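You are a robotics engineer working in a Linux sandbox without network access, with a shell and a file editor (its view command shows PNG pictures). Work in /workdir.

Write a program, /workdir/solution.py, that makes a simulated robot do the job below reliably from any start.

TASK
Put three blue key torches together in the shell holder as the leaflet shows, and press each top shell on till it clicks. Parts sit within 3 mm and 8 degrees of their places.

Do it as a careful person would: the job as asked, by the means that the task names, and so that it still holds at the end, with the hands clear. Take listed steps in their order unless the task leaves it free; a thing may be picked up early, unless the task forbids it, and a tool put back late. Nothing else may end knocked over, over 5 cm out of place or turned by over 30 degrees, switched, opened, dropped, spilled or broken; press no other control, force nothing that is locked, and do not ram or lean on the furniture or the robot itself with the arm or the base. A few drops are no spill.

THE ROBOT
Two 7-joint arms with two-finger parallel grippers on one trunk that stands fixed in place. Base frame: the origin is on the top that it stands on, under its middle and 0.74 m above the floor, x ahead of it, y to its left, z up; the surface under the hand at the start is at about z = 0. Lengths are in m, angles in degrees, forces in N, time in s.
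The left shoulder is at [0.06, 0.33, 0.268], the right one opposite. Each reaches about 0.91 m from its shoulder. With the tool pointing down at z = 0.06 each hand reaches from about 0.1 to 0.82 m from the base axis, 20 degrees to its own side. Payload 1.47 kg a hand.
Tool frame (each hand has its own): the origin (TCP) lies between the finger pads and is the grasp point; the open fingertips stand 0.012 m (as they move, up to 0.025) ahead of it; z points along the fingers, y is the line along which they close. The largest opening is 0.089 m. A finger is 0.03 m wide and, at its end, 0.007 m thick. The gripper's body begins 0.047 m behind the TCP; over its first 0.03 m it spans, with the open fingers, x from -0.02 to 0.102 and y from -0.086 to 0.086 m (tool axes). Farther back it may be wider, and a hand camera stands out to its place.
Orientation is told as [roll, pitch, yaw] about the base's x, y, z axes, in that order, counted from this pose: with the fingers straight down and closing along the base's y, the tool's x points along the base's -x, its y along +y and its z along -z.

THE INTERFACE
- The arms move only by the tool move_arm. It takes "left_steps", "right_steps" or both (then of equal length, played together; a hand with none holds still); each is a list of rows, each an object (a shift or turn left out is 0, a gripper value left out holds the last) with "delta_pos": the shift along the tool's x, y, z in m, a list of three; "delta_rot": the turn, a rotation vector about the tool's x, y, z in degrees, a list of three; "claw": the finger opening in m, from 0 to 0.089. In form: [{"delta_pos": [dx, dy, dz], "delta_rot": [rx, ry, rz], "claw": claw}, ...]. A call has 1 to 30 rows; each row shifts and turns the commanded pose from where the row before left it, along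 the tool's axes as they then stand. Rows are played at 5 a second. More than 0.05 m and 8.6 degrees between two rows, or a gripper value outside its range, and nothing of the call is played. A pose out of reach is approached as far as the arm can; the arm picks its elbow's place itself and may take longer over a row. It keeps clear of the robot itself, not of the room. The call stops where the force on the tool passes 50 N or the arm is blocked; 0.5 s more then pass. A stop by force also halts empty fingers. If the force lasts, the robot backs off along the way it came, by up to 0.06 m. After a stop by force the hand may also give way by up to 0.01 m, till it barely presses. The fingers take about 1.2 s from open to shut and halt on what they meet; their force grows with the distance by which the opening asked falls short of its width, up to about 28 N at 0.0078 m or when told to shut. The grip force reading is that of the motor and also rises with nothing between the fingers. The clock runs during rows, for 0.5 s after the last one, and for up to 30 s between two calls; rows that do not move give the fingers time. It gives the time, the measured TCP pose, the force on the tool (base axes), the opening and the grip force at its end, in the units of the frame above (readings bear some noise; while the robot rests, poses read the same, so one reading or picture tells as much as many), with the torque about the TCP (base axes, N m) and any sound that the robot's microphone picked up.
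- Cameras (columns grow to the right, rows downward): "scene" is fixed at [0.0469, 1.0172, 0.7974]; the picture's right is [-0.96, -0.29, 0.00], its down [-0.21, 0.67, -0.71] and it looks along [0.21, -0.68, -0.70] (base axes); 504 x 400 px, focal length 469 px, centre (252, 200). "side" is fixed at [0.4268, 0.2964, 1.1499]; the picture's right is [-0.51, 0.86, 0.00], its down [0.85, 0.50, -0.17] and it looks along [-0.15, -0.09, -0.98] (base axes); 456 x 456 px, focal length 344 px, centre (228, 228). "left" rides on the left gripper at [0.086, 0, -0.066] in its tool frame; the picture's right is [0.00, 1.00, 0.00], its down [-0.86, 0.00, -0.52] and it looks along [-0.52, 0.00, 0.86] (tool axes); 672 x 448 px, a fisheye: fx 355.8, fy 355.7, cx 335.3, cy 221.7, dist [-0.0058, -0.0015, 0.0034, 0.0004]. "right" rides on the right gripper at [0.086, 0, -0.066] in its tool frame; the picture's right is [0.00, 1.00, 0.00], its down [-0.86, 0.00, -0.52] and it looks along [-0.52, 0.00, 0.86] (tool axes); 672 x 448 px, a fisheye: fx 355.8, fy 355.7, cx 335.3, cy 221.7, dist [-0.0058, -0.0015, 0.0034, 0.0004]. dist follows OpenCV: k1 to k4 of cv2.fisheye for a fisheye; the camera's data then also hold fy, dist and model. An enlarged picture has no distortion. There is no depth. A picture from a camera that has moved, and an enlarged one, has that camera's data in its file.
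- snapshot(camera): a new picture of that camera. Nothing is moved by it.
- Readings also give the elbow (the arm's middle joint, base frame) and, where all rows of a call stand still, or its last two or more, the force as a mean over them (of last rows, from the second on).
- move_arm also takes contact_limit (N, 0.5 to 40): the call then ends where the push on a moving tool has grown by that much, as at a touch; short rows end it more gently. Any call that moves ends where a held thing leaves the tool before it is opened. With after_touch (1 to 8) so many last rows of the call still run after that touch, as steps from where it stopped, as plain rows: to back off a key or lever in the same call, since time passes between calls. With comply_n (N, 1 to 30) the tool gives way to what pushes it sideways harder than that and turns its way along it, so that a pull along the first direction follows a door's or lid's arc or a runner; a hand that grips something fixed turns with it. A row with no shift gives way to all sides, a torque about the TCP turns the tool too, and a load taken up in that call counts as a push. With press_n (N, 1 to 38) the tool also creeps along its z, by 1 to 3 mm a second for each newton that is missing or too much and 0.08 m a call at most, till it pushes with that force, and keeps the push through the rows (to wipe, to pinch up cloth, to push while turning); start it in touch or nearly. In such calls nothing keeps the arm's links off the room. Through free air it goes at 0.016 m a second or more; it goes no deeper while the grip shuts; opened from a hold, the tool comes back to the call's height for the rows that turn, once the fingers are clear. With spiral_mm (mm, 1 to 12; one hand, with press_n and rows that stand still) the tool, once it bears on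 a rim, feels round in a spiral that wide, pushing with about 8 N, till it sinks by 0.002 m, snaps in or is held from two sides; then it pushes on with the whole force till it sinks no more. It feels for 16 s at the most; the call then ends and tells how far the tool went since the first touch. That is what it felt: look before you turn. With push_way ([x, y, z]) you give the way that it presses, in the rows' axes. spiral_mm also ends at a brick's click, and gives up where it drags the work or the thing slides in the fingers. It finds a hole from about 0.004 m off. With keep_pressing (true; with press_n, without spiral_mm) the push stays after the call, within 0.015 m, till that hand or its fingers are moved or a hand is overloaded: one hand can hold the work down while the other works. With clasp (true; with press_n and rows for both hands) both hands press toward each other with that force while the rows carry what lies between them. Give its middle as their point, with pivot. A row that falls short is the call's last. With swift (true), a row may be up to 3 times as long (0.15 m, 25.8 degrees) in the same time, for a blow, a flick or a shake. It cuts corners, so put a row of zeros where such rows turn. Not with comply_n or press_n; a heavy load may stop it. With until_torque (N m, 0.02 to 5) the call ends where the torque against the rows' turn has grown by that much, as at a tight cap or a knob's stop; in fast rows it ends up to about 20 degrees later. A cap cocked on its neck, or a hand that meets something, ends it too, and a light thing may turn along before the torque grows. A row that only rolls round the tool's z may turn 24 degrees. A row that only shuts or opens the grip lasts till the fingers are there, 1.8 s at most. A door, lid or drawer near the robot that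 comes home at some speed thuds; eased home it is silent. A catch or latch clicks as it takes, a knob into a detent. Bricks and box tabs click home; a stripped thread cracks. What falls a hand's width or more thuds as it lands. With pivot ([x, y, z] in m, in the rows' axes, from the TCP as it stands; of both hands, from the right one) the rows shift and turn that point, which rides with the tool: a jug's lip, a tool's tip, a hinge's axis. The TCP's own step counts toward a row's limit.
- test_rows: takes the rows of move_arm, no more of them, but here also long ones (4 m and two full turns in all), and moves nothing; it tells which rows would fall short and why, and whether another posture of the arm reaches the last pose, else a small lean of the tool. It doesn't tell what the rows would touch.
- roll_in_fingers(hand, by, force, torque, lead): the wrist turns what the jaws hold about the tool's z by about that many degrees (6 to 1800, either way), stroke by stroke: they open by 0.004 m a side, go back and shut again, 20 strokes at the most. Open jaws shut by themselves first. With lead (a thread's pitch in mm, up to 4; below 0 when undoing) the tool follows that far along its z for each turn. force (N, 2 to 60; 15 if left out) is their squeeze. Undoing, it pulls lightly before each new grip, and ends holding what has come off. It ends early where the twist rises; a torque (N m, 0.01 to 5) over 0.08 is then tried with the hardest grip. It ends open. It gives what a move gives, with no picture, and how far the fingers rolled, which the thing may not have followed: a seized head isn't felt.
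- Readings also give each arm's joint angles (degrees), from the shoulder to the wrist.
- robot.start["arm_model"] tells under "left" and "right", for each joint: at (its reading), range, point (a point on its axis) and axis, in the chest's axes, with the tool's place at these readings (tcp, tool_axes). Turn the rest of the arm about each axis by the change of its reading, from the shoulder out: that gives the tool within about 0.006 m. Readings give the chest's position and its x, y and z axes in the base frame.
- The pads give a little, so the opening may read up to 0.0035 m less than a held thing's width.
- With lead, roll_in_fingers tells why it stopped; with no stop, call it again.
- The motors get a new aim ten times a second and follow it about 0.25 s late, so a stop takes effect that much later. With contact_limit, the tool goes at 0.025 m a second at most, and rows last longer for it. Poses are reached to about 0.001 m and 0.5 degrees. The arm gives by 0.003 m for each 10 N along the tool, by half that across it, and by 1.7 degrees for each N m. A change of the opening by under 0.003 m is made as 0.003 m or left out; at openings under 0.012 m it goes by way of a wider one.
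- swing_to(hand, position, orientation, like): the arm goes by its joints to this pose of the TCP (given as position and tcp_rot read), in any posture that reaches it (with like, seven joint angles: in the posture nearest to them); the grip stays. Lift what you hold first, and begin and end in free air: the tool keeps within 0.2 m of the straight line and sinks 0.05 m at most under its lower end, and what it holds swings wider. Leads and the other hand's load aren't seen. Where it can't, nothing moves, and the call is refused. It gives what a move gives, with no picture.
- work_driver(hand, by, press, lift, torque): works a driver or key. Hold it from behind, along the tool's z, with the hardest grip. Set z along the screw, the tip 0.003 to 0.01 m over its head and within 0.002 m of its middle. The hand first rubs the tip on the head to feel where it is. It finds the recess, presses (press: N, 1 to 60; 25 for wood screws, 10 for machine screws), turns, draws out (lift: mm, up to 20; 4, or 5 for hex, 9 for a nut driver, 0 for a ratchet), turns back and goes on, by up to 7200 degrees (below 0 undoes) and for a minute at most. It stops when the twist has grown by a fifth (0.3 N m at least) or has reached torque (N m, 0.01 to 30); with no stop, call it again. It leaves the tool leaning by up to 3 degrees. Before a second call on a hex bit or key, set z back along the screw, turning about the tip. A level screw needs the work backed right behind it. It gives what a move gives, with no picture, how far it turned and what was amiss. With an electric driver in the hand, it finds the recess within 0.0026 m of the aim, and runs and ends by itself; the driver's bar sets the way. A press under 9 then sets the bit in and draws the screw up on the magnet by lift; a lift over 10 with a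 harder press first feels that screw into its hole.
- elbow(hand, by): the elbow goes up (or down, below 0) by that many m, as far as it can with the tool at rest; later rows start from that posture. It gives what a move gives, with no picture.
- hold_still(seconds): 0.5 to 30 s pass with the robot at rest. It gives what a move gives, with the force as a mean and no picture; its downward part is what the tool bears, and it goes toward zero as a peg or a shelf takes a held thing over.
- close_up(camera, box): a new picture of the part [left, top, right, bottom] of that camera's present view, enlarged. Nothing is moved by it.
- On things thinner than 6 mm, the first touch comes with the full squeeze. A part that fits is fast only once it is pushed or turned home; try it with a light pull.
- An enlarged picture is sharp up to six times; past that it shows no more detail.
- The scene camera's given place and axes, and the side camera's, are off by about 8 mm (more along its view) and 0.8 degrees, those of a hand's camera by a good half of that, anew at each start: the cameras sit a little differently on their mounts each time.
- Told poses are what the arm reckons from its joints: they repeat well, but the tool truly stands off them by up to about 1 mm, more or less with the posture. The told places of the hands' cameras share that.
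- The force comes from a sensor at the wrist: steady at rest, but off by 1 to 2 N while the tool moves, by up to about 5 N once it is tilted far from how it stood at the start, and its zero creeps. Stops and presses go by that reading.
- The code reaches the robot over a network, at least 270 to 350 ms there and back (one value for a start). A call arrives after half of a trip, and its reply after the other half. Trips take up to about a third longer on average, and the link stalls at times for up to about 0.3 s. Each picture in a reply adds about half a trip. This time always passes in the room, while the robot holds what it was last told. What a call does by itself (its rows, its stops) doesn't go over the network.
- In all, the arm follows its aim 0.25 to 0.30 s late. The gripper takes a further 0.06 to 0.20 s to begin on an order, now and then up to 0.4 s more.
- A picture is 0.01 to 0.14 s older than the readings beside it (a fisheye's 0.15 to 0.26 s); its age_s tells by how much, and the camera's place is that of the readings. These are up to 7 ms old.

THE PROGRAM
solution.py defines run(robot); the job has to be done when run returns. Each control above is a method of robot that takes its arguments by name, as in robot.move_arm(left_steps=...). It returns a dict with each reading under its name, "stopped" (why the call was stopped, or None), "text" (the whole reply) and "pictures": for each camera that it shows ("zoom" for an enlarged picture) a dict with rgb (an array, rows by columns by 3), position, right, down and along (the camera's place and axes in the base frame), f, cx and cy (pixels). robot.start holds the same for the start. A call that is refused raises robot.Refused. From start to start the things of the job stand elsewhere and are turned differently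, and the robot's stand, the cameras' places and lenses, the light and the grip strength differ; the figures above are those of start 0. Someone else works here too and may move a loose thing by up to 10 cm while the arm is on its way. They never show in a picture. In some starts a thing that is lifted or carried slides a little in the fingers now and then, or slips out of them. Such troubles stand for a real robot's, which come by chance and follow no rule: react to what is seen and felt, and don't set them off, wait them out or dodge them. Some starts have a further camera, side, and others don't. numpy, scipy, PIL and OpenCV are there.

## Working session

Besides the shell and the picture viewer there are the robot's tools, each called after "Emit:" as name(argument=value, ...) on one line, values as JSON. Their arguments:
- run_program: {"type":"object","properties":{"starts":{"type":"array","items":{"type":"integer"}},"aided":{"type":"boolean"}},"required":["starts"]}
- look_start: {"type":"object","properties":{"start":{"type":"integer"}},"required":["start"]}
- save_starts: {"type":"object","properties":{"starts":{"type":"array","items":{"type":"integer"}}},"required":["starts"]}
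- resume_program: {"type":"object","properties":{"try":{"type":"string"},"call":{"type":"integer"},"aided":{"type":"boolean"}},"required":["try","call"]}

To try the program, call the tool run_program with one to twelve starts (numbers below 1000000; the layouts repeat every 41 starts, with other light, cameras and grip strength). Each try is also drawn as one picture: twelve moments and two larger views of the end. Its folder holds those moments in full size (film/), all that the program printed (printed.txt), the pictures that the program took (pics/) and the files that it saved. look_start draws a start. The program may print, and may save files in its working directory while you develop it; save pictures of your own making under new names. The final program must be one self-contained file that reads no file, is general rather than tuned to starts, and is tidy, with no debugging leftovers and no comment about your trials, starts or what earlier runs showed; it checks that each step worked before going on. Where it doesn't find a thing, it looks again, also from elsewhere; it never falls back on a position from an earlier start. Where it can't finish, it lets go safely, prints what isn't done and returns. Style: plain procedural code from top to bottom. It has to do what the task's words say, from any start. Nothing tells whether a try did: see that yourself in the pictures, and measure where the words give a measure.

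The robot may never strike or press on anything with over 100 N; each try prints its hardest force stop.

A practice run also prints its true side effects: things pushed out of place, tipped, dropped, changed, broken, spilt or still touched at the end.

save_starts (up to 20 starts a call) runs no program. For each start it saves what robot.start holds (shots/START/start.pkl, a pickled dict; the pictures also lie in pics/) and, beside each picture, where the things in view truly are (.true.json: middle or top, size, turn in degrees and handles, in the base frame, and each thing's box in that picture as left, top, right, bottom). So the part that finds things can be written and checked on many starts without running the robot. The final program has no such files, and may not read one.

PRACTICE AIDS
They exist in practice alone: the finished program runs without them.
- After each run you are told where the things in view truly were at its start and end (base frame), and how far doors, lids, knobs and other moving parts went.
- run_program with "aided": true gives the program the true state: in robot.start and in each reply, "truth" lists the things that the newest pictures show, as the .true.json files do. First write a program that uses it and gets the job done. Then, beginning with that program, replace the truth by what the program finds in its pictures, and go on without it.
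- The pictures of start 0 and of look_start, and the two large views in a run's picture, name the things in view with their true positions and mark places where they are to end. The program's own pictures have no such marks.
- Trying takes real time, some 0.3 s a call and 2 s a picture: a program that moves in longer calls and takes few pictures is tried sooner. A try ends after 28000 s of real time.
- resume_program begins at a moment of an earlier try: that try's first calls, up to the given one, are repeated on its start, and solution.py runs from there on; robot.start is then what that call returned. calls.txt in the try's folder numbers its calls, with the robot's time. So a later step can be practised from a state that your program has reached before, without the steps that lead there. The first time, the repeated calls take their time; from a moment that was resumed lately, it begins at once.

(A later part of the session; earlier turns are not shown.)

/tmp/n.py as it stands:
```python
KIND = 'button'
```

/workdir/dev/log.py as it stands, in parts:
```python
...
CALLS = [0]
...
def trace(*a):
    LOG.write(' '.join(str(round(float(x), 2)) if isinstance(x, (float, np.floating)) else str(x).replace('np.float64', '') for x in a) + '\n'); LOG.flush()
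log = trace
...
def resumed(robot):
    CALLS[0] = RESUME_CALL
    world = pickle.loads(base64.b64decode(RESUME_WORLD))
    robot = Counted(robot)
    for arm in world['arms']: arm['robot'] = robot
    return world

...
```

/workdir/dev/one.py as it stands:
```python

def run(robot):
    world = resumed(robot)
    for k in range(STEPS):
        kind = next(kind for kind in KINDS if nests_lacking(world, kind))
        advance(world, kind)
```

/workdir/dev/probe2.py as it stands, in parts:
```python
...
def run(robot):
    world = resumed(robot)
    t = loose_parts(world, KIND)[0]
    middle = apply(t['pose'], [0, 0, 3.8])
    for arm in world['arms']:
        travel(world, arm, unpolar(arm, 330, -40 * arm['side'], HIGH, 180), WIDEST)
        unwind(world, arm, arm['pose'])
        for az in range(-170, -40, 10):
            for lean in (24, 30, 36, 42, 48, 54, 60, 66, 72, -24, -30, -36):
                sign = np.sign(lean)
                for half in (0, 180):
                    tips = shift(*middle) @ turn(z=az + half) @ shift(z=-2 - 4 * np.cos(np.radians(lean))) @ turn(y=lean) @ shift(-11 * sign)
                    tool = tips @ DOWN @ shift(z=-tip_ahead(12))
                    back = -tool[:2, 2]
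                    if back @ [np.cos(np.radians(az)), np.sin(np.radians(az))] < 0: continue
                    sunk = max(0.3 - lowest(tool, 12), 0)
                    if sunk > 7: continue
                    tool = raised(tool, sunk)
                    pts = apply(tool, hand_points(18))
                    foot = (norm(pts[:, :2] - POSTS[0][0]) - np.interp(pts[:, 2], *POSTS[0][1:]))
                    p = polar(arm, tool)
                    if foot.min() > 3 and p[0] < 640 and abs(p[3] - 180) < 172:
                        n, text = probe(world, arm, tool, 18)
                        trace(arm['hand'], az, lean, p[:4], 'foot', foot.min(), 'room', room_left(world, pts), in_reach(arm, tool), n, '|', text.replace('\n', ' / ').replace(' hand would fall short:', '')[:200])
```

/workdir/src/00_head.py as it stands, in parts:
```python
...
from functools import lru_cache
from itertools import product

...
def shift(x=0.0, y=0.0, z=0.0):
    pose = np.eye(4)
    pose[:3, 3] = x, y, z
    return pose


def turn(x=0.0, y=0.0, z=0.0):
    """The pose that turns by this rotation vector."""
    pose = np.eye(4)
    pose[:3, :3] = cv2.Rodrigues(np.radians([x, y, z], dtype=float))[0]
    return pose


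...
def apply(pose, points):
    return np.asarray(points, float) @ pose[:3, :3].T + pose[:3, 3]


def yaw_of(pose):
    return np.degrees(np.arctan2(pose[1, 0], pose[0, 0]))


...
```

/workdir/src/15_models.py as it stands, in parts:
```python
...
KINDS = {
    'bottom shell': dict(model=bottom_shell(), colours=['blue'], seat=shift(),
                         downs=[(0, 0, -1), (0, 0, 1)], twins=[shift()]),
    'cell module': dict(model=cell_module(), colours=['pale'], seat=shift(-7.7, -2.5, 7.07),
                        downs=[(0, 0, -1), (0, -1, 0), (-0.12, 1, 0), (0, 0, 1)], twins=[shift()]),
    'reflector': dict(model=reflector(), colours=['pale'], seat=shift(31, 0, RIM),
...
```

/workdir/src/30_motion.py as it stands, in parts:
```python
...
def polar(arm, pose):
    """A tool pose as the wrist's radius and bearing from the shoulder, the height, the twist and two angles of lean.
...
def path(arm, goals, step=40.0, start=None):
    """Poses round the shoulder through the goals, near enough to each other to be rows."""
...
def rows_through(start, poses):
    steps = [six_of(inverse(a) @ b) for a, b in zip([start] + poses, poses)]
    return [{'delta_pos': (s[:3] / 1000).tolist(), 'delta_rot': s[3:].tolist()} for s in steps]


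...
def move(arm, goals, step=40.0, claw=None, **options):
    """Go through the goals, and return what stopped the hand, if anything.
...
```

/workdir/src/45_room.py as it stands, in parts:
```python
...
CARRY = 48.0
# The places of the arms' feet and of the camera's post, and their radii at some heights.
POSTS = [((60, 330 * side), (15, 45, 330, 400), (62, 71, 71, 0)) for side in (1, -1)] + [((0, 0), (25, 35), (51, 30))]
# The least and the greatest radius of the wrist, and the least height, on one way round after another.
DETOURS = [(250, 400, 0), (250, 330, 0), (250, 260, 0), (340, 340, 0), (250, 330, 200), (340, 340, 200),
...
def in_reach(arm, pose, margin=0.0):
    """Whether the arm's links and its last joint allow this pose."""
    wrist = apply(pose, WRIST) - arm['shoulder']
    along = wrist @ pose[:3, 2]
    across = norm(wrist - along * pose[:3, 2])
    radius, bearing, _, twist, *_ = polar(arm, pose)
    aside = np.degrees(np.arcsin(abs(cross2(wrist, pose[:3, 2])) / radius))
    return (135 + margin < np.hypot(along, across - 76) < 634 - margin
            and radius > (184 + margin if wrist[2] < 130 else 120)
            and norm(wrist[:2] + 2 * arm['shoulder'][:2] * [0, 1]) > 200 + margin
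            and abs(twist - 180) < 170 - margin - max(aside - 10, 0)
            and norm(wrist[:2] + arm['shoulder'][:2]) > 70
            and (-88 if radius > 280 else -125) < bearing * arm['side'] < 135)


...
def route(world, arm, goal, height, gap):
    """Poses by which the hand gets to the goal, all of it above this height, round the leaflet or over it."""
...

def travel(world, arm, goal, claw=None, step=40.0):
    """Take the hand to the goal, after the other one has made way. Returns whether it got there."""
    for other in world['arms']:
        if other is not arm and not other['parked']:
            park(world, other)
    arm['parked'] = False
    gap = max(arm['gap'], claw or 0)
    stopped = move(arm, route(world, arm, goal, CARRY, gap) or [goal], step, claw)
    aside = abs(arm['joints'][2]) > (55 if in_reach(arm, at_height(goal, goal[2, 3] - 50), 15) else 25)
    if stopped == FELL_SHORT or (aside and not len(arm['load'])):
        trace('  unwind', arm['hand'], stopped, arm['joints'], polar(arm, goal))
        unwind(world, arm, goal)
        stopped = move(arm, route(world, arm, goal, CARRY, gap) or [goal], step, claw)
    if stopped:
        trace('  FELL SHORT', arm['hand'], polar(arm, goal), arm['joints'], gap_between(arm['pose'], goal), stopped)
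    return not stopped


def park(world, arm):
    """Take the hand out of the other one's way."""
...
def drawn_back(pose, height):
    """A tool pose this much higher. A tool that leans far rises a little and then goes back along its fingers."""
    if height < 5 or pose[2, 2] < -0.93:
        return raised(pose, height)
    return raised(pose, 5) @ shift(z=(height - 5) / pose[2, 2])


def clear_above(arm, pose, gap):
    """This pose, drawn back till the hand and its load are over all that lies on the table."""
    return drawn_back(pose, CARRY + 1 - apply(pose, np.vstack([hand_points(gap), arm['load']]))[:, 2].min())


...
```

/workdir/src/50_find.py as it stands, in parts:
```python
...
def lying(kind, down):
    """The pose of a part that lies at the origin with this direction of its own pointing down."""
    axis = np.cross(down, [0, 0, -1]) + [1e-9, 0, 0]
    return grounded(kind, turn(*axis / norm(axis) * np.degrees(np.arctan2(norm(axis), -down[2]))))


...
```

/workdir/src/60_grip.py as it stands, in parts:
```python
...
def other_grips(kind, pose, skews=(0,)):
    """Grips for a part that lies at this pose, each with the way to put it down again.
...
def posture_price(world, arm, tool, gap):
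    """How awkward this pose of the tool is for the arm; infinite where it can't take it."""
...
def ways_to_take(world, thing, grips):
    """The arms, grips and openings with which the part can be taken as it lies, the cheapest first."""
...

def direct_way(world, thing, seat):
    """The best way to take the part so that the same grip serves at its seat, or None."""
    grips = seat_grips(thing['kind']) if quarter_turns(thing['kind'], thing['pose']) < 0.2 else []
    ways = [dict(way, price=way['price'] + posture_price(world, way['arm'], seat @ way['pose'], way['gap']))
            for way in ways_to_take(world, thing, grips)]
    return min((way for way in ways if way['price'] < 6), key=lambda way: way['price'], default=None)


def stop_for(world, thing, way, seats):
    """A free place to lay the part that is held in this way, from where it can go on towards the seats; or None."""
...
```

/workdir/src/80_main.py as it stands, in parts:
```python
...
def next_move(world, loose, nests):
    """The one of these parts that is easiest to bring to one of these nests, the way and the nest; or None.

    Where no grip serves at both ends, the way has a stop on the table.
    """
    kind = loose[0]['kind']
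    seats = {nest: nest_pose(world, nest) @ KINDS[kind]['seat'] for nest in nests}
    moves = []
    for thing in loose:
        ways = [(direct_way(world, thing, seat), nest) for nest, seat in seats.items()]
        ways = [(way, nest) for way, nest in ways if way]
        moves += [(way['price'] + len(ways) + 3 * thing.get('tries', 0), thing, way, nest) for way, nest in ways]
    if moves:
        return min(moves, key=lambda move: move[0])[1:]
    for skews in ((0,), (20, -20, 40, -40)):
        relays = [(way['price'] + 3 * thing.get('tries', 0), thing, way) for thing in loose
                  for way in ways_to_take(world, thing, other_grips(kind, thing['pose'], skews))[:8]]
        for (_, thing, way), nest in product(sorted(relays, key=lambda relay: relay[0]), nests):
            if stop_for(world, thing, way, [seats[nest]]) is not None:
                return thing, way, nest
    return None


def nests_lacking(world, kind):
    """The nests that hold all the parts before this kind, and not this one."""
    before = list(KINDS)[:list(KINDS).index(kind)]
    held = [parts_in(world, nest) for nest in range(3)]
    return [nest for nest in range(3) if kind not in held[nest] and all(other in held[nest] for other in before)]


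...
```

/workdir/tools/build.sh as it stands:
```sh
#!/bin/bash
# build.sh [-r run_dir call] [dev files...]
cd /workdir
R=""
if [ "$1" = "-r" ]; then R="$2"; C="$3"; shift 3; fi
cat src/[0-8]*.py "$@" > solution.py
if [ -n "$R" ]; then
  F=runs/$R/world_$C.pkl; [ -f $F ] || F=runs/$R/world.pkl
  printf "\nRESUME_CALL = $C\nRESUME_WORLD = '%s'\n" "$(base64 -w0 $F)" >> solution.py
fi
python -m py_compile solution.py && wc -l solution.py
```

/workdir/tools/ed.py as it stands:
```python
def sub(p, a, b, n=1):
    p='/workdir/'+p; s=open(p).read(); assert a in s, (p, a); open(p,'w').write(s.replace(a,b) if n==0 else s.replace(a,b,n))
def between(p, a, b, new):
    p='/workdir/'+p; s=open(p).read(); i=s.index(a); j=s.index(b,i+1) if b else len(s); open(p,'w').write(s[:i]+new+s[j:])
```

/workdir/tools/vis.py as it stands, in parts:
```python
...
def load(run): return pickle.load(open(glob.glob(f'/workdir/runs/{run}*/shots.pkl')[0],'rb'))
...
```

View /workdir/v/m.png

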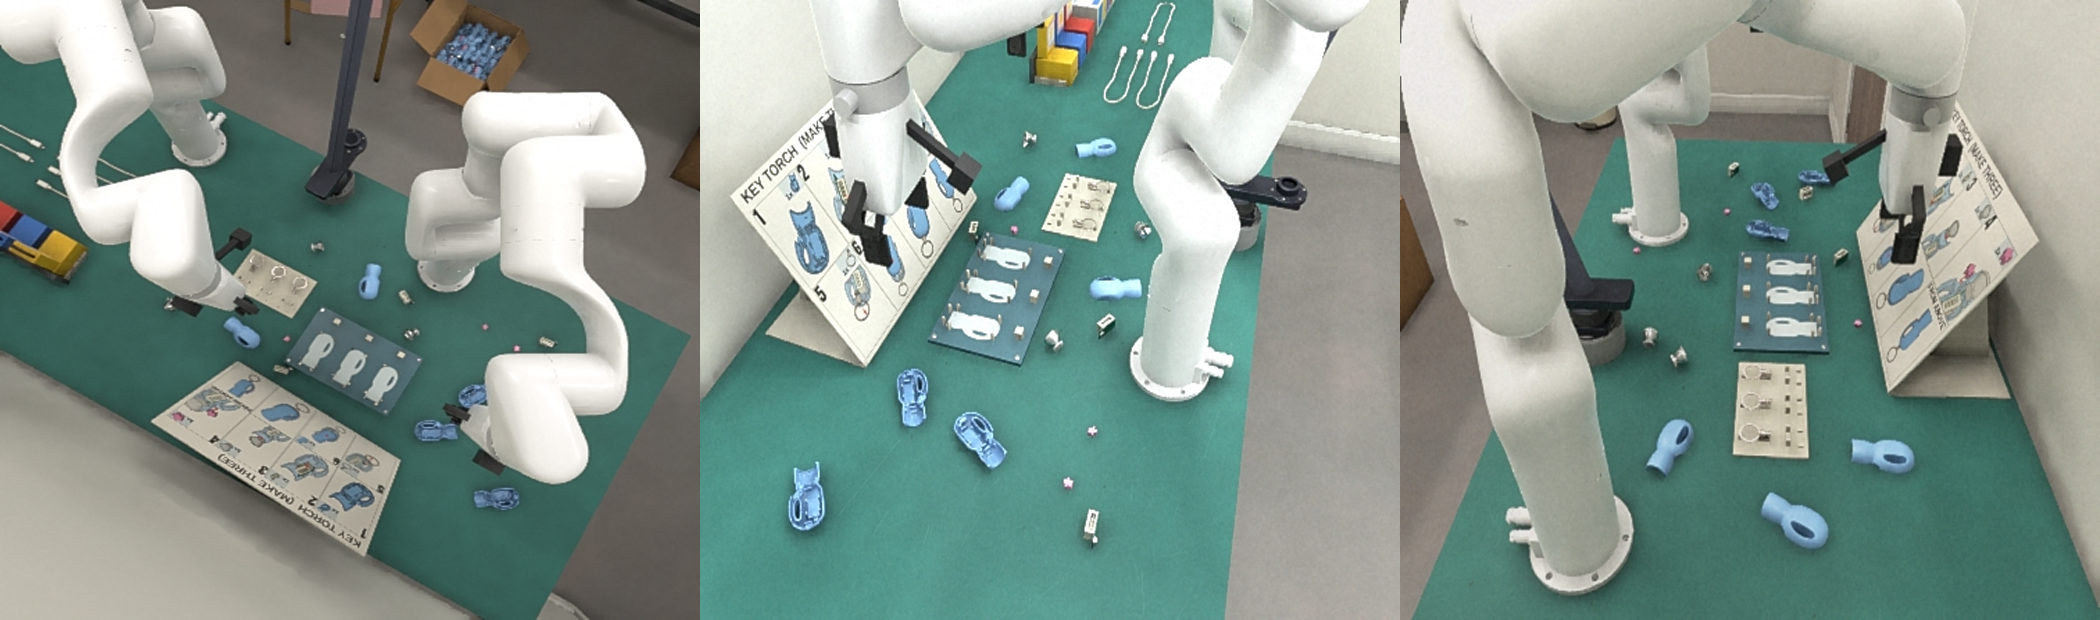

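```bash
cd /workdir; python - <<'E'
import json,numpy as np
c=json.load(open('shots/0/pics/000_side.json')); print(c)
P=np.array(c['position']);R=np.array([c['right'],c['down'],c['along']])
for u,v in [(330,182),(340,130),(350,65),(360,2),(316,190),(356,138)]:
    u=u*456/700;v=v*456/620
    d=np.array([(u-c['cx'])/c['f'],(v-c['cy'])/c['f'],1])@R
    print((P+d*(0-P[1])/d[1])*1000, (P+d*(0.105-P[2])/d[2])*1000)
c=json.load(open('shots/12/pics/000_scene.json')); print(c)
P=np.array(c['position']);R=np.array([c['right'],c['down'],c['along']])
for u,v in [(1588,285),(1570,230),(1562,200),(1630,290)]:
    u=(u-1400)*504/700;v=v*400/620
    d=np.array([(u-c['cx'])/c['f'],(v-c['cy'])/c['f'],1])@R
    print((P+d*(0-P[1])/d[1])*1000)
E
```

```text
{'position': [0.4268, 0.2964, 1.1499], 'right': [-0.5056, 0.8627, 0.0], 'down': [0.8496, 0.4979, -0.1739], 'along': [-0.1501, -0.0879, -0.9848], 'f': 344.1, 'cx': 228.0, 'cy': 228.0, 'age_s': 0.084}
[ 7.33834915  0.         68.08509325] [ 21.65169206  10.11409465 105.        ]
[-41.560402    0.        230.1165206] [-105.27063946  -40.31876799  105.        ]
[-79.06093032   0.         390.06781414] [-268.84582276 -111.20100159  105.        ]
[-106.83760006    0.          503.94022485] [-436.40843768 -183.05456036  105.        ]
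[ 60.07076737   0.         122.0949049 ] [ 53.97116601  -4.92985473 105.        ]
[-104.58908846    0.          104.71799091] [-1.04445710e+02  7.99741033e-02  1.05000000e+02]
{'position': [0.272, -0.707, 0.6632], 'right': [0.9999, 0.011, 0.0], 'down': [0.007, -0.6333, -0.7738], 'along': [-0.0085, 0.7738, -0.6334], 'f': 417.0, 'cx': 252.0, 'cy': 200.0, 'age_s': 0.022}
[ 15.54505615   0.         126.676241  ]
[  5.34281545   0.         215.37217641]
[  2.84078734   0.         259.20753504]
[ 7.90648108e+01 -1.11022302e-13  1.18545310e+02]
```

```bash
cd /workdir; cat tools/ed.py; python - <<'E'
exec(open('tools/ed.py').read())
sub('src/45_room.py', """POSTS = [((60, 330 * side), (15, 45, 330, 400), (62, 71, 71, 0)) for side in (1, -1)] + [((0, 0), (25, 35), (51, 30))]
""", """POSTS = [((60, 330), (15, 45, 330, 400), (62, 71, 71, 0)), ((60, -330), (15, 45, 330, 400), (62, 71, 71, 0)),
         ((0, 0), (25, 35, 105, 115), (51, 30, 30, 18))]
""")
sub('src/45_room.py', "(-88 if radius > 280 else -125)", "(-92 if radius > 280 else -125)")
sub('src/45_room.py', '''def travel(world, arm, goal, claw=None, step=40.0):
    """Take the hand to the goal, after the other one has made way. Returns whether it got there."""
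    for other in world['arms']:
        if other is not arm and not other['parked']:
            park(world, other)
''', '''def make_way(world, arm):
    for other in world['arms']:
        if other is not arm and not other['parked']:
            park(world, other)


def travel(world, arm, goal, claw=None, step=40.0):
    """Take the hand to the goal, after the other one has made way. Returns whether it got there."""
    make_way(world, arm)
''')
sub('src/60_grip.py', '''def direct_way(world''', '''def allowed(world, thing, way):
    """Whether the arm can come in to this grip. Where that is in doubt, the robot is asked."""
    arm, tool = way['arm'], thing['pose'] @ way['pose']
    if posture_price(world, arm, tool, way['gap']) < 0.6:
        return True
    make_way(world, arm)
    above = clear_above(arm, tool, way['gap'])
    poses = path(arm, route(world, arm, above, CARRY, way['gap']) or [above])
    poses = poses[::-(len(poses) // 24 + 1)][::-1] + [drawn_back(tool, height) for height in (30, 14, 5, 0)]
    rows = rows_through(arm['aim'], poses)
    rows[0]['claw'] = way['gap'] / 1000
    text = arm['robot'].test_rows(**{arm['hand'] + '_steps': rows})['text']
    trace('   asked', arm['hand'], polar(arm, tool), way['width'], way['gap'], way['price'], text[:160])
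    return 'fall short' not in text or 'another posture' in text


def direct_way(world''')
between('src/80_main.py', "    if moves:\n", "def nests_lacking", '''    for _, thing, way, nest in sorted(moves, key=lambda move: move[0]):
        if allowed(world, thing, way):
            return thing, way, nest
    for skews in ((0,), (10, -10, 20, -20, 30, -30)):
        relays = [(thing, way) for thing in loose
                  for way in ways_to_take(world, thing, other_grips(kind, thing['pose'], skews))[:40]]
        relays.sort(key=lambda relay: relay[1]['price'] + 3 * relay[0].get('tries', 0))
        for thing, way in islice((relay for relay in relays if allowed(world, *relay)), 12):
            for nest in nests:
                if stop_for(world, thing, way, [seats[nest]]) is not None:
                    return thing, way, nest
    return None


''')
sub('src/00_head.py', "from itertools import product", "from itertools import islice, product")
E
sed -n 1,40p src/80_main.py
cat > dev/cover.py <<'E'

def run(robot):
    world = resumed(robot)
    world['things'] = []
    rng = np.random.default_rng(SEED)
    LOG2 = open('cover.txt', 'w')
    for n in range(COUNT):
        kind = ['reflector', 'button', 'cell module', 'reflector', 'top shell', 'button', 'cell module', 'bottom shell'][n % 8]
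        which = rng.choice([0, 1, 2, 2]) if kind != 'reflector' else rng.choice([0, 1, 2, 2, 2])
        place = np.array(POSTS[which][0], float)
        az = rng.uniform(-90, 90) if which == 2 else rng.uniform(-115, 115)
        pose0 = turn(z=rng.uniform(0, 360)) @ lying(kind, KINDS[kind]['downs'][0])
        u = np.array([np.cos(np.radians(az)), np.sin(np.radians(az))])
        gap = rng.uniform(10, 22) if which == 2 else rng.uniform(20, 28)
        r = POSTS[which][2][0] + gap - (apply(pose0, KINDS[kind]['model']['points'])[:, :2] @ u).min()
        thing = dict(kind=kind, pose=shift(*(place + r * u)) @ pose0)
        world['things'] = [thing]
        c0, t0 = CALLS[0], time.process_time()
        found = None
        for skews in ((0,), (10, -10, 20, -20, 30, -30)):
            ways = ways_to_take(world, thing, other_grips(kind, thing['pose'], skews))
            found = next((w for w in ways[:40] if allowed(world, thing, w)), None)
            if found: break
        LOG2.write('%s at %s r %d az %d yaw %d: ways %d calls %d cpu %.0f -> %s\n' % (kind, thing['pose'][:2, 3].round(), r, az, yaw_of(thing['pose']), len(ways), CALLS[0] - c0, time.process_time() - t0,
            found and (found['arm']['hand'], len(skews), polar(found['arm'], thing['pose'] @ found['pose']).round(), found['width'], round(found['span']), round(found['price'], 1))))
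        LOG2.flush()
E
echo "SEED, COUNT = 1, 64" > /tmp/n.py; tools/build.sh -r 033_start12 416 dev/log.py /tmp/n.py dev/cover.py
```

```text
def sub(p, a, b, n=1):
    p='/workdir/'+p; s=open(p).read(); assert a in s, (p, a); open(p,'w').write(s.replace(a,b) if n==0 else s.replace(a,b,n))
def between(p, a, b, new):
    p='/workdir/'+p; s=open(p).read(); i=s.index(a); j=s.index(b,i+1) if b else len(s); open(p,'w').write(s[:i]+new+s[j:])


# ------------------------------------------------------------------ the job


def loose_parts(world, kind):
    return [thing for thing in world['things'] if thing['kind'] == kind and 'nest' not in thing]


def next_move(world, loose, nests):
    """The one of these parts that is easiest to bring to one of these nests, the way and the nest; or None.

    Where no grip serves at both ends, the way has a stop on the table.
    """
    kind = loose[0]['kind']
    seats = {nest: nest_pose(world, nest) @ KINDS[kind]['seat'] for nest in nests}
    moves = []
    for thing in loose:
        ways = [(direct_way(world, thing, seat), nest) for nest, seat in seats.items()]
        ways = [(way, nest) for way, nest in ways if way]
        moves += [(way['price'] + len(ways) + 3 * thing.get('tries', 0), thing, way, nest) for way, nest in ways]
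    for _, thing, way, nest in sorted(moves, key=lambda move: move[0]):
        if allowed(world, thing, way):
            return thing, way, nest
    for skews in ((0,), (10, -10, 20, -20, 30, -30)):
        relays = [(thing, way) for thing in loose
                  for way in ways_to_take(world, thing, other_grips(kind, thing['pose'], skews))[:40]]
        relays.sort(key=lambda relay: relay[1]['price'] + 3 * relay[0].get('tries', 0))
        for thing, way in islice((relay for relay in relays if allowed(world, *relay)), 12):
            for nest in nests:
                if stop_for(world, thing, way, [seats[nest]]) is not None:
                    return thing, way, nest
    return None


def nests_lacking(world, kind):
    """The nests that hold all the parts before this kind, and not this one."""
    before = list(KINDS)[:list(KINDS).index(kind)]
    held = [parts_in(world, nest) for nest in range(3)]
    return [nest for nest in range(3) if kind not in held[nest] and all(other in held[nest] for other in before)]
1892 solution.py
```

Emit:
resume_program(try="033_start12", call=416)

```text
start 12: the program ran to its end; ended at 922 s after 81 calls; force stops 0; side effects: none; picture: runs/038_start12/film.png
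truly, at the start (base frame, m): bottom shell middle [0.292, 0.316, 0.01], turned -19.0 degrees; cell module middle [0.383, 0.472, 0.009], turned 39.0 degrees; lamp reflector middle [0.093, 0.001, 0.011], turned 86.0 degrees; large button middle [0.453, 0.059, 0.004], turned 74.0 degrees; swivel ring middle [0.276, -0.064, 0.013], turned -1.0 degrees; bottom shell middle [0.288, 0.452, 0.01], turned -66.0 degrees; cell module middle [0.209, 0.559, 0.009], turned -120.0 degrees; lamp reflector middle [0.173, 0.181, 0.012], turned -108.0 degrees; large button middle [0.203, 0.391, 0.004], turned -164.0 degrees; swivel ring middle [0.275, -0.12, 0.013], turned -1.0 degrees; bottom shell middle [0.411, 0.531, 0.01], turned -3.0 degrees; cell module middle [0.438, 0.233, 0.009], turned -135.0 degrees; lamp reflector middle [0.148, -0.038, 0.012], turned 24.0 degrees; swivel ring middle [0.274, -0.176, 0.013], turned -1.0 degrees; top shell middle [0.155, -0.194, 0.008], turned -109.0 degrees; top shell middle [0.458, -0.199, 0.008], turned 175.0 degrees
truly, at the end (base frame, m): bottom shell middle [0.335, 0.122, 0.018], turned 1.0 degrees; cell module middle [0.328, 0.036, 0.024], turned 1.0 degrees; lamp reflector middle [0.366, 0.2, 0.024], turned 0.0 degrees; large button middle [0.343, 0.135, 0.024], turned -39.0 degrees; swivel ring middle [0.276, -0.064, 0.013], turned -1.0 degrees; bottom shell middle [0.335, 0.042, 0.018], turned 1.0 degrees; cell module middle [0.327, 0.117, 0.024], turned 0.0 degrees; lamp reflector middle [0.365, 0.119, 0.024], turned 0.0 degrees; swivel ring middle [0.275, -0.12, 0.013], turned -1.0 degrees; bottom shell middle [0.335, 0.204, 0.018], turned 0.0 degrees; cell module middle [0.327, 0.198, 0.024], turned 0.0 degrees; lamp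 reflector middle [0.366, 0.04, 0.024], turned 1.0 degrees; swivel ring middle [0.274, -0.176, 0.013], turned -1.0 degrees; top shell middle [0.155, -0.194, 0.008], turned -109.0 degrees; top shell middle [0.458, -0.199, 0.008], turned 175.0 degrees; top shell middle [0.329, -0.298, 0.008], turned 151.0 degrees
```

```bash
cd /workdir; sed 's/array//; s/np.float64//' runs/038_start12/cover.txt | cut -c1-170
```

```text
reflector at [13. 85.] r 86 az 81 yaw 51: ways 3 calls 4 cpu 0 -> ('left', 1, ([233., -99.,  33., 331.,  -0.,   0.]), 27.8, 28, (1.7))
button at [ 65. -43.] r 77 az -33 yaw 152: ways 10 calls 1 cpu 0 -> ('right', 1, ([274.,  42.,  27., 291.,  -0.,  58.]), 11.9, 12, (4.3))
cell module at [ 165. -309.] r 106 az 11 yaw 9: ways 4 calls 0 cpu 0 -> ('left', 1, ([664., -68.,  31., 258.,  -0., -36.]), 13.9, 22, (2.3))
reflector at [87. 11.] r 87 az 6 yaw 118: ways 9 calls 0 cpu 0 -> ('left', 1, ([344., -50.,  32.,  85.,  16.,  47.]), 21.7, 22, (4.9))
top shell at [178. 306.] r 117 az -10 yaw 48: ways 6 calls 0 cpu 0 -> ('left', 1, ([220.,  20.,  29., 208.,  -0., -24.]), 32.7, 42, (2.7))
button at [  95. -417.] r 94 az -68 yaw 94: ways 1 calls 1 cpu 0 -> ('right', 1, ([243., -79.,  30., 173.,   0., -36.]), 11.9, 12, (5.1))
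cell module at [168. 323.] r 108 az -3 yaw -6: ways 3 calls 0 cpu 0 -> ('left', 1, ([256.,  -6.,  31., 179.,  -0., -36.]), 13.9, 22, (2.3))
bottom shell at [ 138. -227.] r 126 az 51 yaw -165: ways 11 calls 0 cpu 0 -> ('left', 1, ([564., -71.,  31., 265.,   0., -24.]), 44.4, 44, (1.7))
reflector at [ 7. 78.] r 78 az 84 yaw -174: ways 1 calls 1 cpu 0 -> ('right', 1, ([424.,  89.,  30., 187., -14.,  -0.]), 21.7, 22, (5.9))
button at [142. 374.] r 93 az 28 yaw -80: ways 6 calls 2 cpu 0 -> ('left', 6, ([243.,  23.,  30., 177.,   0., -36.]), 13.1, 13, (6.6))
cell module at [ 10. -76.] r 76 az -82 yaw -169: ways 0 calls 0 cpu 0 -> None
reflector at [ 16. -83.] r 84 az -78 yaw -129: ways 7 calls 1 cpu 0 -> ('right', 1, ([239., 103.,  33., 307.,  -0.,   0.]), 27.8, 28, (2.3))
top shell at [131. 222.] r 130 az -55 yaw -57: ways 15 calls 0 cpu 0 -> ('left', 1, ([217., -56.,  28., 179.,  -0., -24.]), 44.4, 44, (1.7))
button at [69.  2.] r 68 az 1 yaw -88: ways 2 calls 1 cpu 0 -> ('left', 1, ([398., -54.,  27.,  55.,  -0.,  58.]), 13.1, 13, (8.0))
cell module at [63. 41.] r 75 az 32 yaw -76: ways 8 calls 1 cpu 0 -> ('left', 1, ([324., -46.,  27.,  60.,  -0.,  58.]), 32, 42, (5.1))
bottom shell at [64. 84.] r 105 az 54 yaw 68: ways 9 calls 0 cpu 0 -> ('right', 1, ([445.,  88.,  30., 161.,  -0.,  -0.]), 32.7, 33, (1.5))
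reflector at [  73. -227.] r 103 az 83 yaw -44: ways 10 calls 7 cpu 0 -> ('left', 1, ([398., -69.,  30., 107., -17.,  57.]), 21.7, 22, (6.8))
button at [ 57. -49.] r 75 az -40 yaw 2: ways 14 calls 3 cpu 0 -> ('right', 6, ([301.,  45.,  27., 297.,   0.,  58.]), 11.9, 13, (7.0))
cell module at [  83. -230.] r 103 az 77 yaw 101: ways 14 calls 1 cpu 0 -> ('right', 6, ([251.,  79.,  31., 183.,  -0., -36.]), 13.9, 35, (4.3))
reflector at [79. 37.] r 87 az 25 yaw -70: ways 11 calls 1 cpu 0 -> ('left', 1, ([239., -53.,  33.,  68., -15.,  35.]), 21.7, 22, (4.8))
top shell at [105.  -8.] r 107 az -3 yaw -37: ways 30 calls 0 cpu 0 -> ('left', 1, ([447., -70.,  29., 212.,  -0., -24.]), 32.7, 42, (2.7))
button at [148. 363.] r 94 az 20 yaw 8: ways 1 calls 1 cpu 0 -> ('left', 1, ([244.,  13.,  30., 175.,  -0., -36.]), 11.9, 12, (4.7))
cell module at [  85. -234.] r 99 az 75 yaw -41: ways 4 calls 1 cpu 0 -> ('left', 1, ([428., -66.,  27., 115.,   0.,  58.]), 32, 42, (5.1))
bottom shell at [ 69. -75.] r 104 az -45 yaw -83: ways 5 calls 0 cpu 0 -> ('left', 1, ([438., -88.,  30., 185.,  -0.,  -0.]), 32.7, 33, (1.5))
reflector at [ 15. -75.] r 76 az -78 yaw -62: ways 2 calls 1 cpu 0 -> ('right', 1, ([241.,  99.,  33.,  18.,  -0.,   0.]), 27.8, 28, (4.9))
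button at [ 70. -29.] r 75 az -22 yaw 114: ways 30 calls 3 cpu 0 -> ('right', 6, ([217.,  40.,  27., 274.,  -0.,  58.]), 11.9, 13, (6.9))
cell module at [ 79. -27.] r 83 az -18 yaw 2: ways 8 calls 1 cpu 0 -> ('left', 1, ([425., -56.,  28.,  58.,   0.,  58.]), 13.9, 22, (5.6))
reflector at [156. 299.] r 100 az -18 yaw 38: ways 5 calls 3 cpu 0 -> ('right', 1, ([476.,  64.,  30., 252.,  17.,  57.]), 21.7, 22, (7.3))
top shell at [84. 76.] r 113 az 40 yaw -124: ways 6 calls 1 cpu 0 -> ('right', 1, ([456.,  82.,  27., 153.,   0., -12.]), 44.4, 44, (2.7))
button at [  69. -235.] r 94 az 84 yaw -132: ways 16 calls 6 cpu 0 -> ('left', 6, ([397., -71.,  27., 129.,  -0.,  58.]), 11.9, 13, (6.3))
cell module at [ 162. -312.] r 103 az 10 yaw 70: ways 21 calls 5 cpu 0 -> ('left', 6, ([689., -69.,  30., 249.,   0., -36.]), 32, 42, (4.8))
bottom shell at [ 129. -439.] r 127 az -59 yaw 92: ways 2 calls 0 cpu 0 -> ('right', 1, ([233., -72.,  31., 165.,   0., -24.]), 44.4, 44, (1.7))
reflector at [53. 58.] r 78 az 47 yaw -108: ways 19 calls 2 cpu 0 -> ('left', 6, ([207., -40.,  32.,  81.,  -0.,  58.]), 27.8, 35, (5.9))
button at [ 143. -375.] r 93 az -28 yaw 151: ways 1 calls 1 cpu 0 -> ('right', 1, ([245., -28.,  30., 180.,   0., -36.]), 11.9, 12, (4.2))
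cell module at [80. 22.] r 83 az 15 yaw -57: ways 12 calls 0 cpu 0 -> ('left', 1, ([280., -41.,  27.,  74.,  -0.,  58.]), 32, 42, (3.9))
reflector at [ 72. -33.] r 79 az -24 yaw 161: ways 4 calls 1 cpu 0 -> ('right', 1, ([315.,  46.,  32., 295.,  -0.,  58.]), 27.8, 28, (4.7))
top shell at [111. 210.] r 129 az -68 yaw 102: ways 11 calls 0 cpu 0 -> ('left', 1, ([242., -73.,  28., 175.,   0., -24.]), 44.4, 44, (1.7))
button at [130. 264.] r 96 az -42 yaw -152: ways 3 calls 1 cpu 0 -> ('left', 1, ([243., -55.,  30., 172.,  -0., -36.]), 13.1, 13, (6.1))
cell module at [50. 65.] r 81 az 52 yaw -86: ways 2 calls 2 cpu 0 -> ('left', 1, ([330., -49.,  27.,  53.,   0.,  58.]), 32, 42, (7.9))
bottom shell at [ 26. 110.] r 112 az 75 yaw -111: ways 1 calls 1 cpu 0 -> ('left', 1, ([221., -98.,  29., 346.,   0.,   0.]), 44.4, 44, (2.2))
reflector at [75. -3.] r 74 az -2 yaw 76: ways 7 calls 1 cpu 0 -> ('left', 1, ([477., -62.,  30.,  56.,  17.,  57.]), 21.7, 22, (7.3))
button at [151. 332.] r 90 az 1 yaw -77: ways 1 calls 1 cpu 0 -> ('left', 1, ([240.,   8.,  30., 184.,   0., -36.]), 13.1, 13, (9.6))
cell module at [89.  7.] r 88 az 4 yaw 53: ways 15 calls 1 cpu 0 -> ('left', 1, ([217., -42.,  28.,  96.,   0.,  58.]), 13.9, 22, (4.9))
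reflector at [ 84. -27.] r 88 az -17 yaw 106: ways 5 calls 1 cpu 0 -> ('left', 1, ([412., -57.,  32.,  80.,  16.,  47.]), 21.7, 22, (5.3))
top shell at [83. 70.] r 107 az 42 yaw 67: ways 10 calls 1 cpu 0 -> ('left', 1, ([232., -81.,  25., 329.,  -0.,  -0.]), 32.7, 33, (1.8))
button at [103. 249.] r 91 az -61 yaw -57: ways 4 calls 1 cpu 0 -> ('left', 1, ([243., -59.,  30., 182.,  -0., -36.]), 11.9, 12, (4.9))
cell module at [74. 31.] r 80 az 22 yaw -110: ways 4 calls 1 cpu 0 -> ('right', 1, ([364.,  51.,  27., 288.,  -0.,  58.]), 32, 42, (6.5))
bottom shell at [ 99. -64.] r 116 az -34 yaw 142: ways 28 calls 0 cpu 0 -> ('left', 1, ([482., -75.,  31., 217.,   0., -24.]), 44.4, 44, (1.7))
reflector at [ 3. 79.] r 79 az 87 yaw -87: ways 1 calls 1 cpu 0 -> ('left', 1, ([ 256., -103.,   33.,   16.,    0.,    0.]), 27.8, 28, (8.9))
button at [137. 379.] r 91 az 32 yaw 137: ways 1 calls 1 cpu 0 -> ('left', 1, ([242.,  42.,  30., 185.,  -0., -36.]), 13.1, 13, (6.2))
cell module at [  4. -82.] r 82 az -86 yaw 177: ways 3 calls 1 cpu 0 -> ('right', 1, ([242., 103.,  28., 345.,  -0.,   0.]), 32, 42, (4.9))
reflector at [ 62. -50.] r 79 az -38 yaw -90: ways 3 calls 2 cpu 0 -> ('left', 1, ([399., -90.,  33., 179.,  -0.,   0.]), 27.8, 28, (7.4))
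top shell at [29. 89.] r 96 az 72 yaw 6: ways 14 calls 0 cpu 0 -> ('left', 1, ([291., -48.,  28.,  54.,   0.,  48.]), 32.7, 33, (3.9))
button at [ 20. 417.] r 95 az 114 yaw 94: ways 1 calls 1 cpu 0 -> ('left', 1, ([243., 102.,  30., 172.,  -0., -36.]), 11.9, 12, (5.0))
cell module at [ 95. 428.] r 104 az 70 yaw -133: ways 1 calls 1 cpu 0 -> ('left', 1, ([255.,  57.,  31., 170.,   0., -36.]), 13.9, 22, (2.8))
bottom shell at [74. 75.] r 107 az 46 yaw 9: ways 40 calls 0 cpu 0 -> ('left', 1, ([254., -77.,  30., 267.,  -0.,   0.]), 32.7, 33, (2.2))
reflector at [77. -5.] r 77 az -4 yaw 45: ways 4 calls 1 cpu 0 -> ('left', 1, ([246., -43.,  32.,  89.,   0.,  58.]), 27.8, 28, (5.3))
button at [ 152. -307.] r 95 az 14 yaw 139: ways 19 calls 6 cpu 0 -> ('left', 6, ([604., -68.,  30., 278.,   0., -36.]), 13.1, 13, (6.9))
cell module at [36. 77.] r 85 az 65 yaw -96: ways 21 calls 3 cpu 0 -> ('right', 6, ([456.,  92.,  30., 162.,   0., -12.]), 13.9, 29, (4.6))
reflector at [ 61. -48.] r 77 az -38 yaw -78: ways 2 calls 1 cpu 0 -> ('left', 1, ([387., -90.,  33., 191.,  -0.,  -0.]), 27.8, 28, (6.7))
top shell at [ 11. 101.] r 98 az 83 yaw -165: ways 14 calls 1 cpu 0 -> ('left', 1, ([251., -44.,  26.,  58.,  -0.,  58.]), 44.4, 44, (3.8))
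button at [148. 340.] r 88 az 6 yaw -139: ways 3 calls 1 cpu 0 -> ('left', 6, ([240.,   9.,  30., 181.,   0., -36.]), 11.9, 13, (7.4))
cell module at [70. 43.] r 82 az 31 yaw -154: ways 10 calls 0 cpu 0 -> ('left', 1, ([286., -41.,  28.,  66.,  -0.,  58.]), 13.9, 14, (3.4))
bottom shell at [ 33. 449.] r 124 az 103 yaw 55: ways 8 calls 0 cpu 0 -> ('left', 1, ([234.,  78.,  32., 157.,  -0., -24.]), 32.7, 42, (2.7))
```

```bash
cd /workdir; grep asked runs/038_start12/log.txt | grep -c "every row"; grep asked runs/038_start12/log.txt | grep -v "every row" | sed 's/the arm would meet the robot.s body/BODY/; s/ hand would fall short//' | cut -c1-230; echo "STEPS = 2" > /tmp/n.py; tools/build.sh -r 033_start12 416 dev/log.py /tmp/n.py dev/one.py
```

```text
46
   asked left [240.15  16.8   29.75 172.81  -0.   -36.  ] 13.1 25.12 9.59 left: row 16, 17 (row 16: BODY; short by 0.005 m and 0.0 degrees; no clear posture reaches the last pose fr
   asked left [445.4  -84.83  33.05 307.38  14.45 -23.51] 21.7 34.07 6.37 left: row 19, 20, 21 (row 19: BODY; short by 0.008 m and 0.0 degrees; no clear posture reaches the last pos
   asked right [220.11  79.49  33.05 143.07  14.45 -23.51] 21.7 34.07 6.37 right: row 25, 26 (row 25: BODY; short by 0.01 m and 0.0 degrees; no clear posture reaches the last pose fr
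   asked left [419.7  -79.02  33.22 299.99  14.99 -35.24] 21.7 34.26 6.69 left: row 19, 20 (row 19: BODY; short by 0.006 m and 0.0 degrees; no clear posture reaches the last pose fr
   asked right [260.56  72.13  33.22 148.84  14.99 -35.24] 21.7 34.26 6.69 right: row 25 (row 25: BODY; short by 0.007 m and 0.0 degrees; no clear posture reaches the last pose from 
   asked left [419.7  -79.02  33.22 119.99 -14.99  35.24] 21.7 34.26 6.69 left: row 24, 25 (row 24: BODY; short by 0.006 m and 0.0 degrees; no clear posture reaches the last pose fr
   asked right [260.56  72.13  33.22 328.84 -14.99  35.24] 21.7 34.26 6.69 right: row 26, 27 (row 26: BODY; short by 0.007 m and 0.0 degrees; no clear posture reaches the last pose f
   asked left [430.64 -58.99  26.75  61.54   0.    58.  ] 11.9 23.9 6.49 left: row 25 (row 25: BODY; short by 0.006 m and 0.0 degrees; no clear posture reaches the last pose from h
   asked right [365.86  52.67  26.75 309.88   0.    58.  ] 11.9 23.9 7.49 right: row 25, 26 (row 25: BODY; short by 0.005 m and 0.0 degrees; no clear posture reaches the last pose f
   asked left [343.81 -50.94  26.77  74.96   0.    58.  ] 13.1 25.12 7.37 left: row 23, 24 (row 23: BODY; short by 0.004 m and 0.0 degrees; no clear posture reaches the last pose fr
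   asked right [448.81  61.14  26.77 322.89   0.    58.  ] 13.1 25.12 8.37 right: row 26, 27 (row 26: BODY; short by 0.006 m and 0.0 degrees; no clear posture reaches the last pose f
   asked left [231.27  16.95  35.37 201.18  -0.   -36.  ] 27.8 39.8 5.42 left: row 14, 15, 16 (row 14: BODY; short by 0.012 m and 0.0 degrees; no clear posture reaches the last pos
   asked left [272.57  20.28  34.14  17.86   0.    48.  ] 27.8 39.8 6.8 left: row 20, 21, 22 (row 20: BODY; short by 0.015 m and 0.0 degrees; no clear posture reaches the last pos
   asked left [430.64 -68.06  26.75 115.63  -0.    58.  ] 11.9 23.9 5.96 left: row 22, 23 (row 22: BODY; short by 0.004 m and 0.0 degrees; no clear posture reaches the last pose fr
   asked left [467.38 -76.26  29.73 303.82   0.   -36.  ] 11.9 23.9 8.62 left: row 19, 20, 21 (row 19: BODY; short by 0.012 m and 0.0 degrees; no clear posture reaches the last pos
   asked right [234.02  61.67  29.73 165.89   0.   -36.  ] 11.9 23.9 8.62 right: row 24, 25 (row 24: BODY; short by 0.015 m and 0.0 degrees; no clear posture reaches the last pose f
   asked left [447.17 -78.37  29.73 315.94   0.   -36.  ] 11.9 24.73 6.08 left: row 20, 21 (row 20: BODY; short by 0.01 m and 0.0 degrees; no clear posture reaches the last pose fro
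   asked right [239.6   67.9   29.73 169.67   0.   -36.  ] 11.9 24.73 6.08 right: row 26 (row 26: BODY; short by 0.011 m and 0.0 degrees; no clear posture reaches the last pose from 
   asked left [468.88 -67.82  27.54 138.49   0.    58.  ] 13.9 34.0 5.4 left: row 23, 24, 25 (row 23: BODY; short by 0.011 m and 0.0 degrees; no clear posture reaches the last pos
   asked right [244.17  -7.83  30.25 168.49  -0.   -36.  ] 32 54.2 5.57 right: row 15, 16 (row 15: BODY; short by 0.006 m and 0.0 degrees; no clear posture reaches the last pose f
   asked left [491.81 -70.14  29.33 140.81   0.    48.  ] 13.9 34.0 9.45 left: row 23, 24, 25 (row 23: BODY; short by 0.025 m and 0.0 degrees; no clear posture reaches the last pos
   asked right [258.63  49.76  29.33  20.9    0.    48.  ] 13.9 34.0 10.45 right: row 21, 22, 23 (row 21: BODY; short by 0.004 m and 0.0 degrees; no clear posture reaches the last po
   asked right [412.    58.07  30.32 275.36 -16.7   56.65] 21.7 34.28 8.31 right: row 23, 24 (row 23: BODY; short by 0.013 m and 0.0 degrees; no clear posture reaches the last pose f
   asked right [463.23  62.24  27.33 301.09   0.    58.  ] 32 54.2 6.89 right: row 26 (row 26: BODY; short by 0.006 m and 0.0 degrees; no clear posture reaches the last pose from 
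   asked left [388.77 -89.65  32.91 179.01  -0.     0.  ] 27.8 39.8 6.72 left: row 17, 18, 19 (row 17: BODY; short by 0.015 m and 0.0 degrees; no clear posture reaches the last pos
   asked left [554.51 -69.87  29.75 299.47   0.   -36.  ] 13.1 25.12 6.43 left: row 22, 23, 24 (row 22: BODY; short by 0.011 m and 0.0 degrees; no clear posture reaches the last pos
   asked right [236.29  36.14  29.75 193.46   0.   -36.  ] 13.1 25.12 6.43 right: row 24, 25 (row 24: BODY; short by 0.015 m and 0.0 degrees; no clear posture reaches the last pose f
   asked left [522.14 -62.79  26.77 112.39  -0.    58.  ] 13.1 25.12 6.74 left: row 23, 24 (row 23: BODY; short by 0.003 m and 0.0 degrees; no clear posture reaches the last pose fr
   asked left [578.58 -68.79  29.75 288.39  -0.   -36.  ] 13.1 25.3 6.8 left: row 23, 24 (row 23: BODY; short by 0.008 m and 0.0 degrees; no clear posture reaches the last pose fr
   asked right [241.57  29.95  29.75 189.65  -0.   -36.  ] 13.1 25.3 6.8 right: row 24 (row 24: BODY; short by 0.011 m and 0.0 degrees; no clear posture reaches the last pose from 
   asked right [433.77  62.36  27.33 291.29   0.    58.  ] 32 54.2 10.65 right: row 23, 24, 25 (row 23: BODY; short by 0.005 m and 0.0 degrees; no clear posture reaches the last po
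   asked left [341.38 -53.88  27.33  47.53   0.    58.  ] 32 54.2 11.65 left: row 25, 26 (row 25: BODY; short by 0.018 m and 0.0 degrees; no clear posture reaches the last pose fr
1872 solution.py
```

Emit:
resume_program(try="033_start12", call=416)

```text
start 12: the program ran to its end; ended at 887 s after 5 calls; force stops 0; side effects: none; picture: runs/039_start12/film.png
truly, at the start (base frame, m): bottom shell middle [0.292, 0.316, 0.01], turned -19.0 degrees; cell module middle [0.383, 0.472, 0.009], turned 39.0 degrees; lamp reflector middle [0.093, 0.001, 0.011], turned 86.0 degrees; large button middle [0.453, 0.059, 0.004], turned 74.0 degrees; swivel ring middle [0.276, -0.064, 0.013], turned -1.0 degrees; bottom shell middle [0.288, 0.452, 0.01], turned -66.0 degrees; cell module middle [0.209, 0.559, 0.009], turned -120.0 degrees; lamp reflector middle [0.173, 0.181, 0.012], turned -108.0 degrees; large button middle [0.203, 0.391, 0.004], turned -164.0 degrees; swivel ring middle [0.275, -0.12, 0.013], turned -1.0 degrees; bottom shell middle [0.411, 0.531, 0.01], turned -3.0 degrees; cell module middle [0.438, 0.233, 0.009], turned -135.0 degrees; lamp reflector middle [0.148, -0.038, 0.012], turned 24.0 degrees; swivel ring middle [0.274, -0.176, 0.013], turned -1.0 degrees; top shell middle [0.155, -0.194, 0.008], turned -109.0 degrees; top shell middle [0.458, -0.199, 0.008], turned 175.0 degrees
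truly, at the end (base frame, m): bottom shell middle [0.335, 0.122, 0.018], turned 1.0 degrees; cell module middle [0.328, 0.036, 0.024], turned 1.0 degrees; lamp reflector middle [0.366, 0.2, 0.024], turned 0.0 degrees; large button middle [0.343, 0.135, 0.024], turned -39.0 degrees; swivel ring middle [0.276, -0.064, 0.013], turned -1.0 degrees; bottom shell middle [0.335, 0.042, 0.018], turned 1.0 degrees; cell module middle [0.327, 0.117, 0.024], turned 0.0 degrees; lamp reflector middle [0.365, 0.119, 0.024], turned 0.0 degrees; swivel ring middle [0.275, -0.12, 0.013], turned -1.0 degrees; bottom shell middle [0.335, 0.204, 0.018], turned 0.0 degrees; cell module middle [0.327, 0.198, 0.024], turned 0.0 degrees; lamp reflector middle [0.366, 0.04, 0.024], turned 1.0 degrees; swivel ring middle [0.274, -0.176, 0.013], turned -1.0 degrees; top shell middle [0.155, -0.194, 0.008], turned -109.0 degrees; top shell middle [0.458, -0.199, 0.008], turned 175.0 degrees; top shell middle [0.329, -0.298, 0.008], turned 151.0 degrees
```

```bash
cd /workdir; cut -c1-250 runs/039_start12/log.txt; tools/build.sh -r 033_start9 306 dev/log.py /tmp/n.py dev/one.py
```

```text
   asked left [ 240.56 -114.69   29.34  177.2     0.53  -36.  ] 11.9 25.27 7.34 left hand would fall short: row 23, 24 (row 23: the arm would meet the robot's body; short by 0.008 m and 0.0 degrees; no clear posture reaches the last pose fr
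NO WAY button
   asked left [ 240.56 -114.69   29.34  177.2     0.53  -36.  ] 11.9 25.27 7.34 left hand would fall short: row 23, 24 (row 23: the arm would meet the robot's body; short by 0.008 m and 0.0 degrees; no clear posture reaches the last pose fr
NO WAY button
1872 solution.py
```

Emit:
resume_program(try="033_start9", call=306)

```text
start 9: the program ran to its end; ended at 771 s after 34 calls; force stops 0; side effects: none; picture: runs/040_start9/film.png
truly, at the start (base frame, m): bottom shell middle [0.004, 0.502, 0.01], turned -165.0 degrees; cell module middle [0.315, 0.596, 0.009], turned 79.0 degrees; lamp reflector middle [0.068, 0.035, 0.012], turned -37.0 degrees; large button middle [0.439, 0.47, 0.004], turned 18.0 degrees; swivel ring middle [0.227, 0.009, 0.013], turned 4.0 degrees; bottom shell middle [0.246, 0.476, 0.01], turned 3.0 degrees; cell module middle [0.438, 0.359, 0.009], turned 16.0 degrees; lamp reflector middle [0.171, 0.089, 0.011], turned -55.0 degrees; swivel ring middle [0.231, -0.047, 0.013], turned 4.0 degrees; bottom shell middle [0.377, 0.483, 0.01], turned 90.0 degrees; cell module middle [0.431, 0.252, 0.009], turned 152.0 degrees; lamp reflector middle [0.195, 0.167, 0.012], turned -137.0 degrees; large button middle [0.097, 0.469, 0.004], turned -10.0 degrees; swivel ring middle [0.235, -0.103, 0.013], turned 4.0 degrees; top shell middle [0.395, 0.0, 0.008], turned -16.0 degrees; top shell middle [0.451, -0.145, 0.008], turned 161.0 degrees
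truly, at the end (base frame, m): bottom shell middle [0.335, 0.302, 0.018], turned 1.0 degrees; cell module middle [0.327, 0.136, 0.024], turned 0.0 degrees; lamp reflector middle [0.067, 0.033, 0.011], turned -47.0 degrees; large button middle [0.439, 0.47, 0.004], turned 18.0 degrees; swivel ring middle [0.227, 0.009, 0.013], turned 4.0 degrees; bottom shell middle [0.335, 0.223, 0.018], turned 0.0 degrees; cell module middle [0.327, 0.296, 0.024], turned 0.0 degrees; lamp reflector middle [0.366, 0.22, 0.024], turned 0.0 degrees; large button middle [0.564, 0.462, 0.004], turned -131.0 degrees; swivel ring middle [0.231, -0.047, 0.013], turned 4.0 degrees; bottom shell middle [0.335, 0.143, 0.018], turned 0.0 degrees; cell module middle [0.328, 0.217, 0.024], turned -1.0 degrees; lamp reflector middle [0.366, 0.14, 0.024], turned 0.0 degrees; swivel ring middle [0.235, -0.103, 0.013], turned 4.0 degrees; top shell middle [0.395, 0.0, 0.008], turned -16.0 degrees; top shell middle [0.451, -0.145, 0.008], turned 161.0 degrees
```

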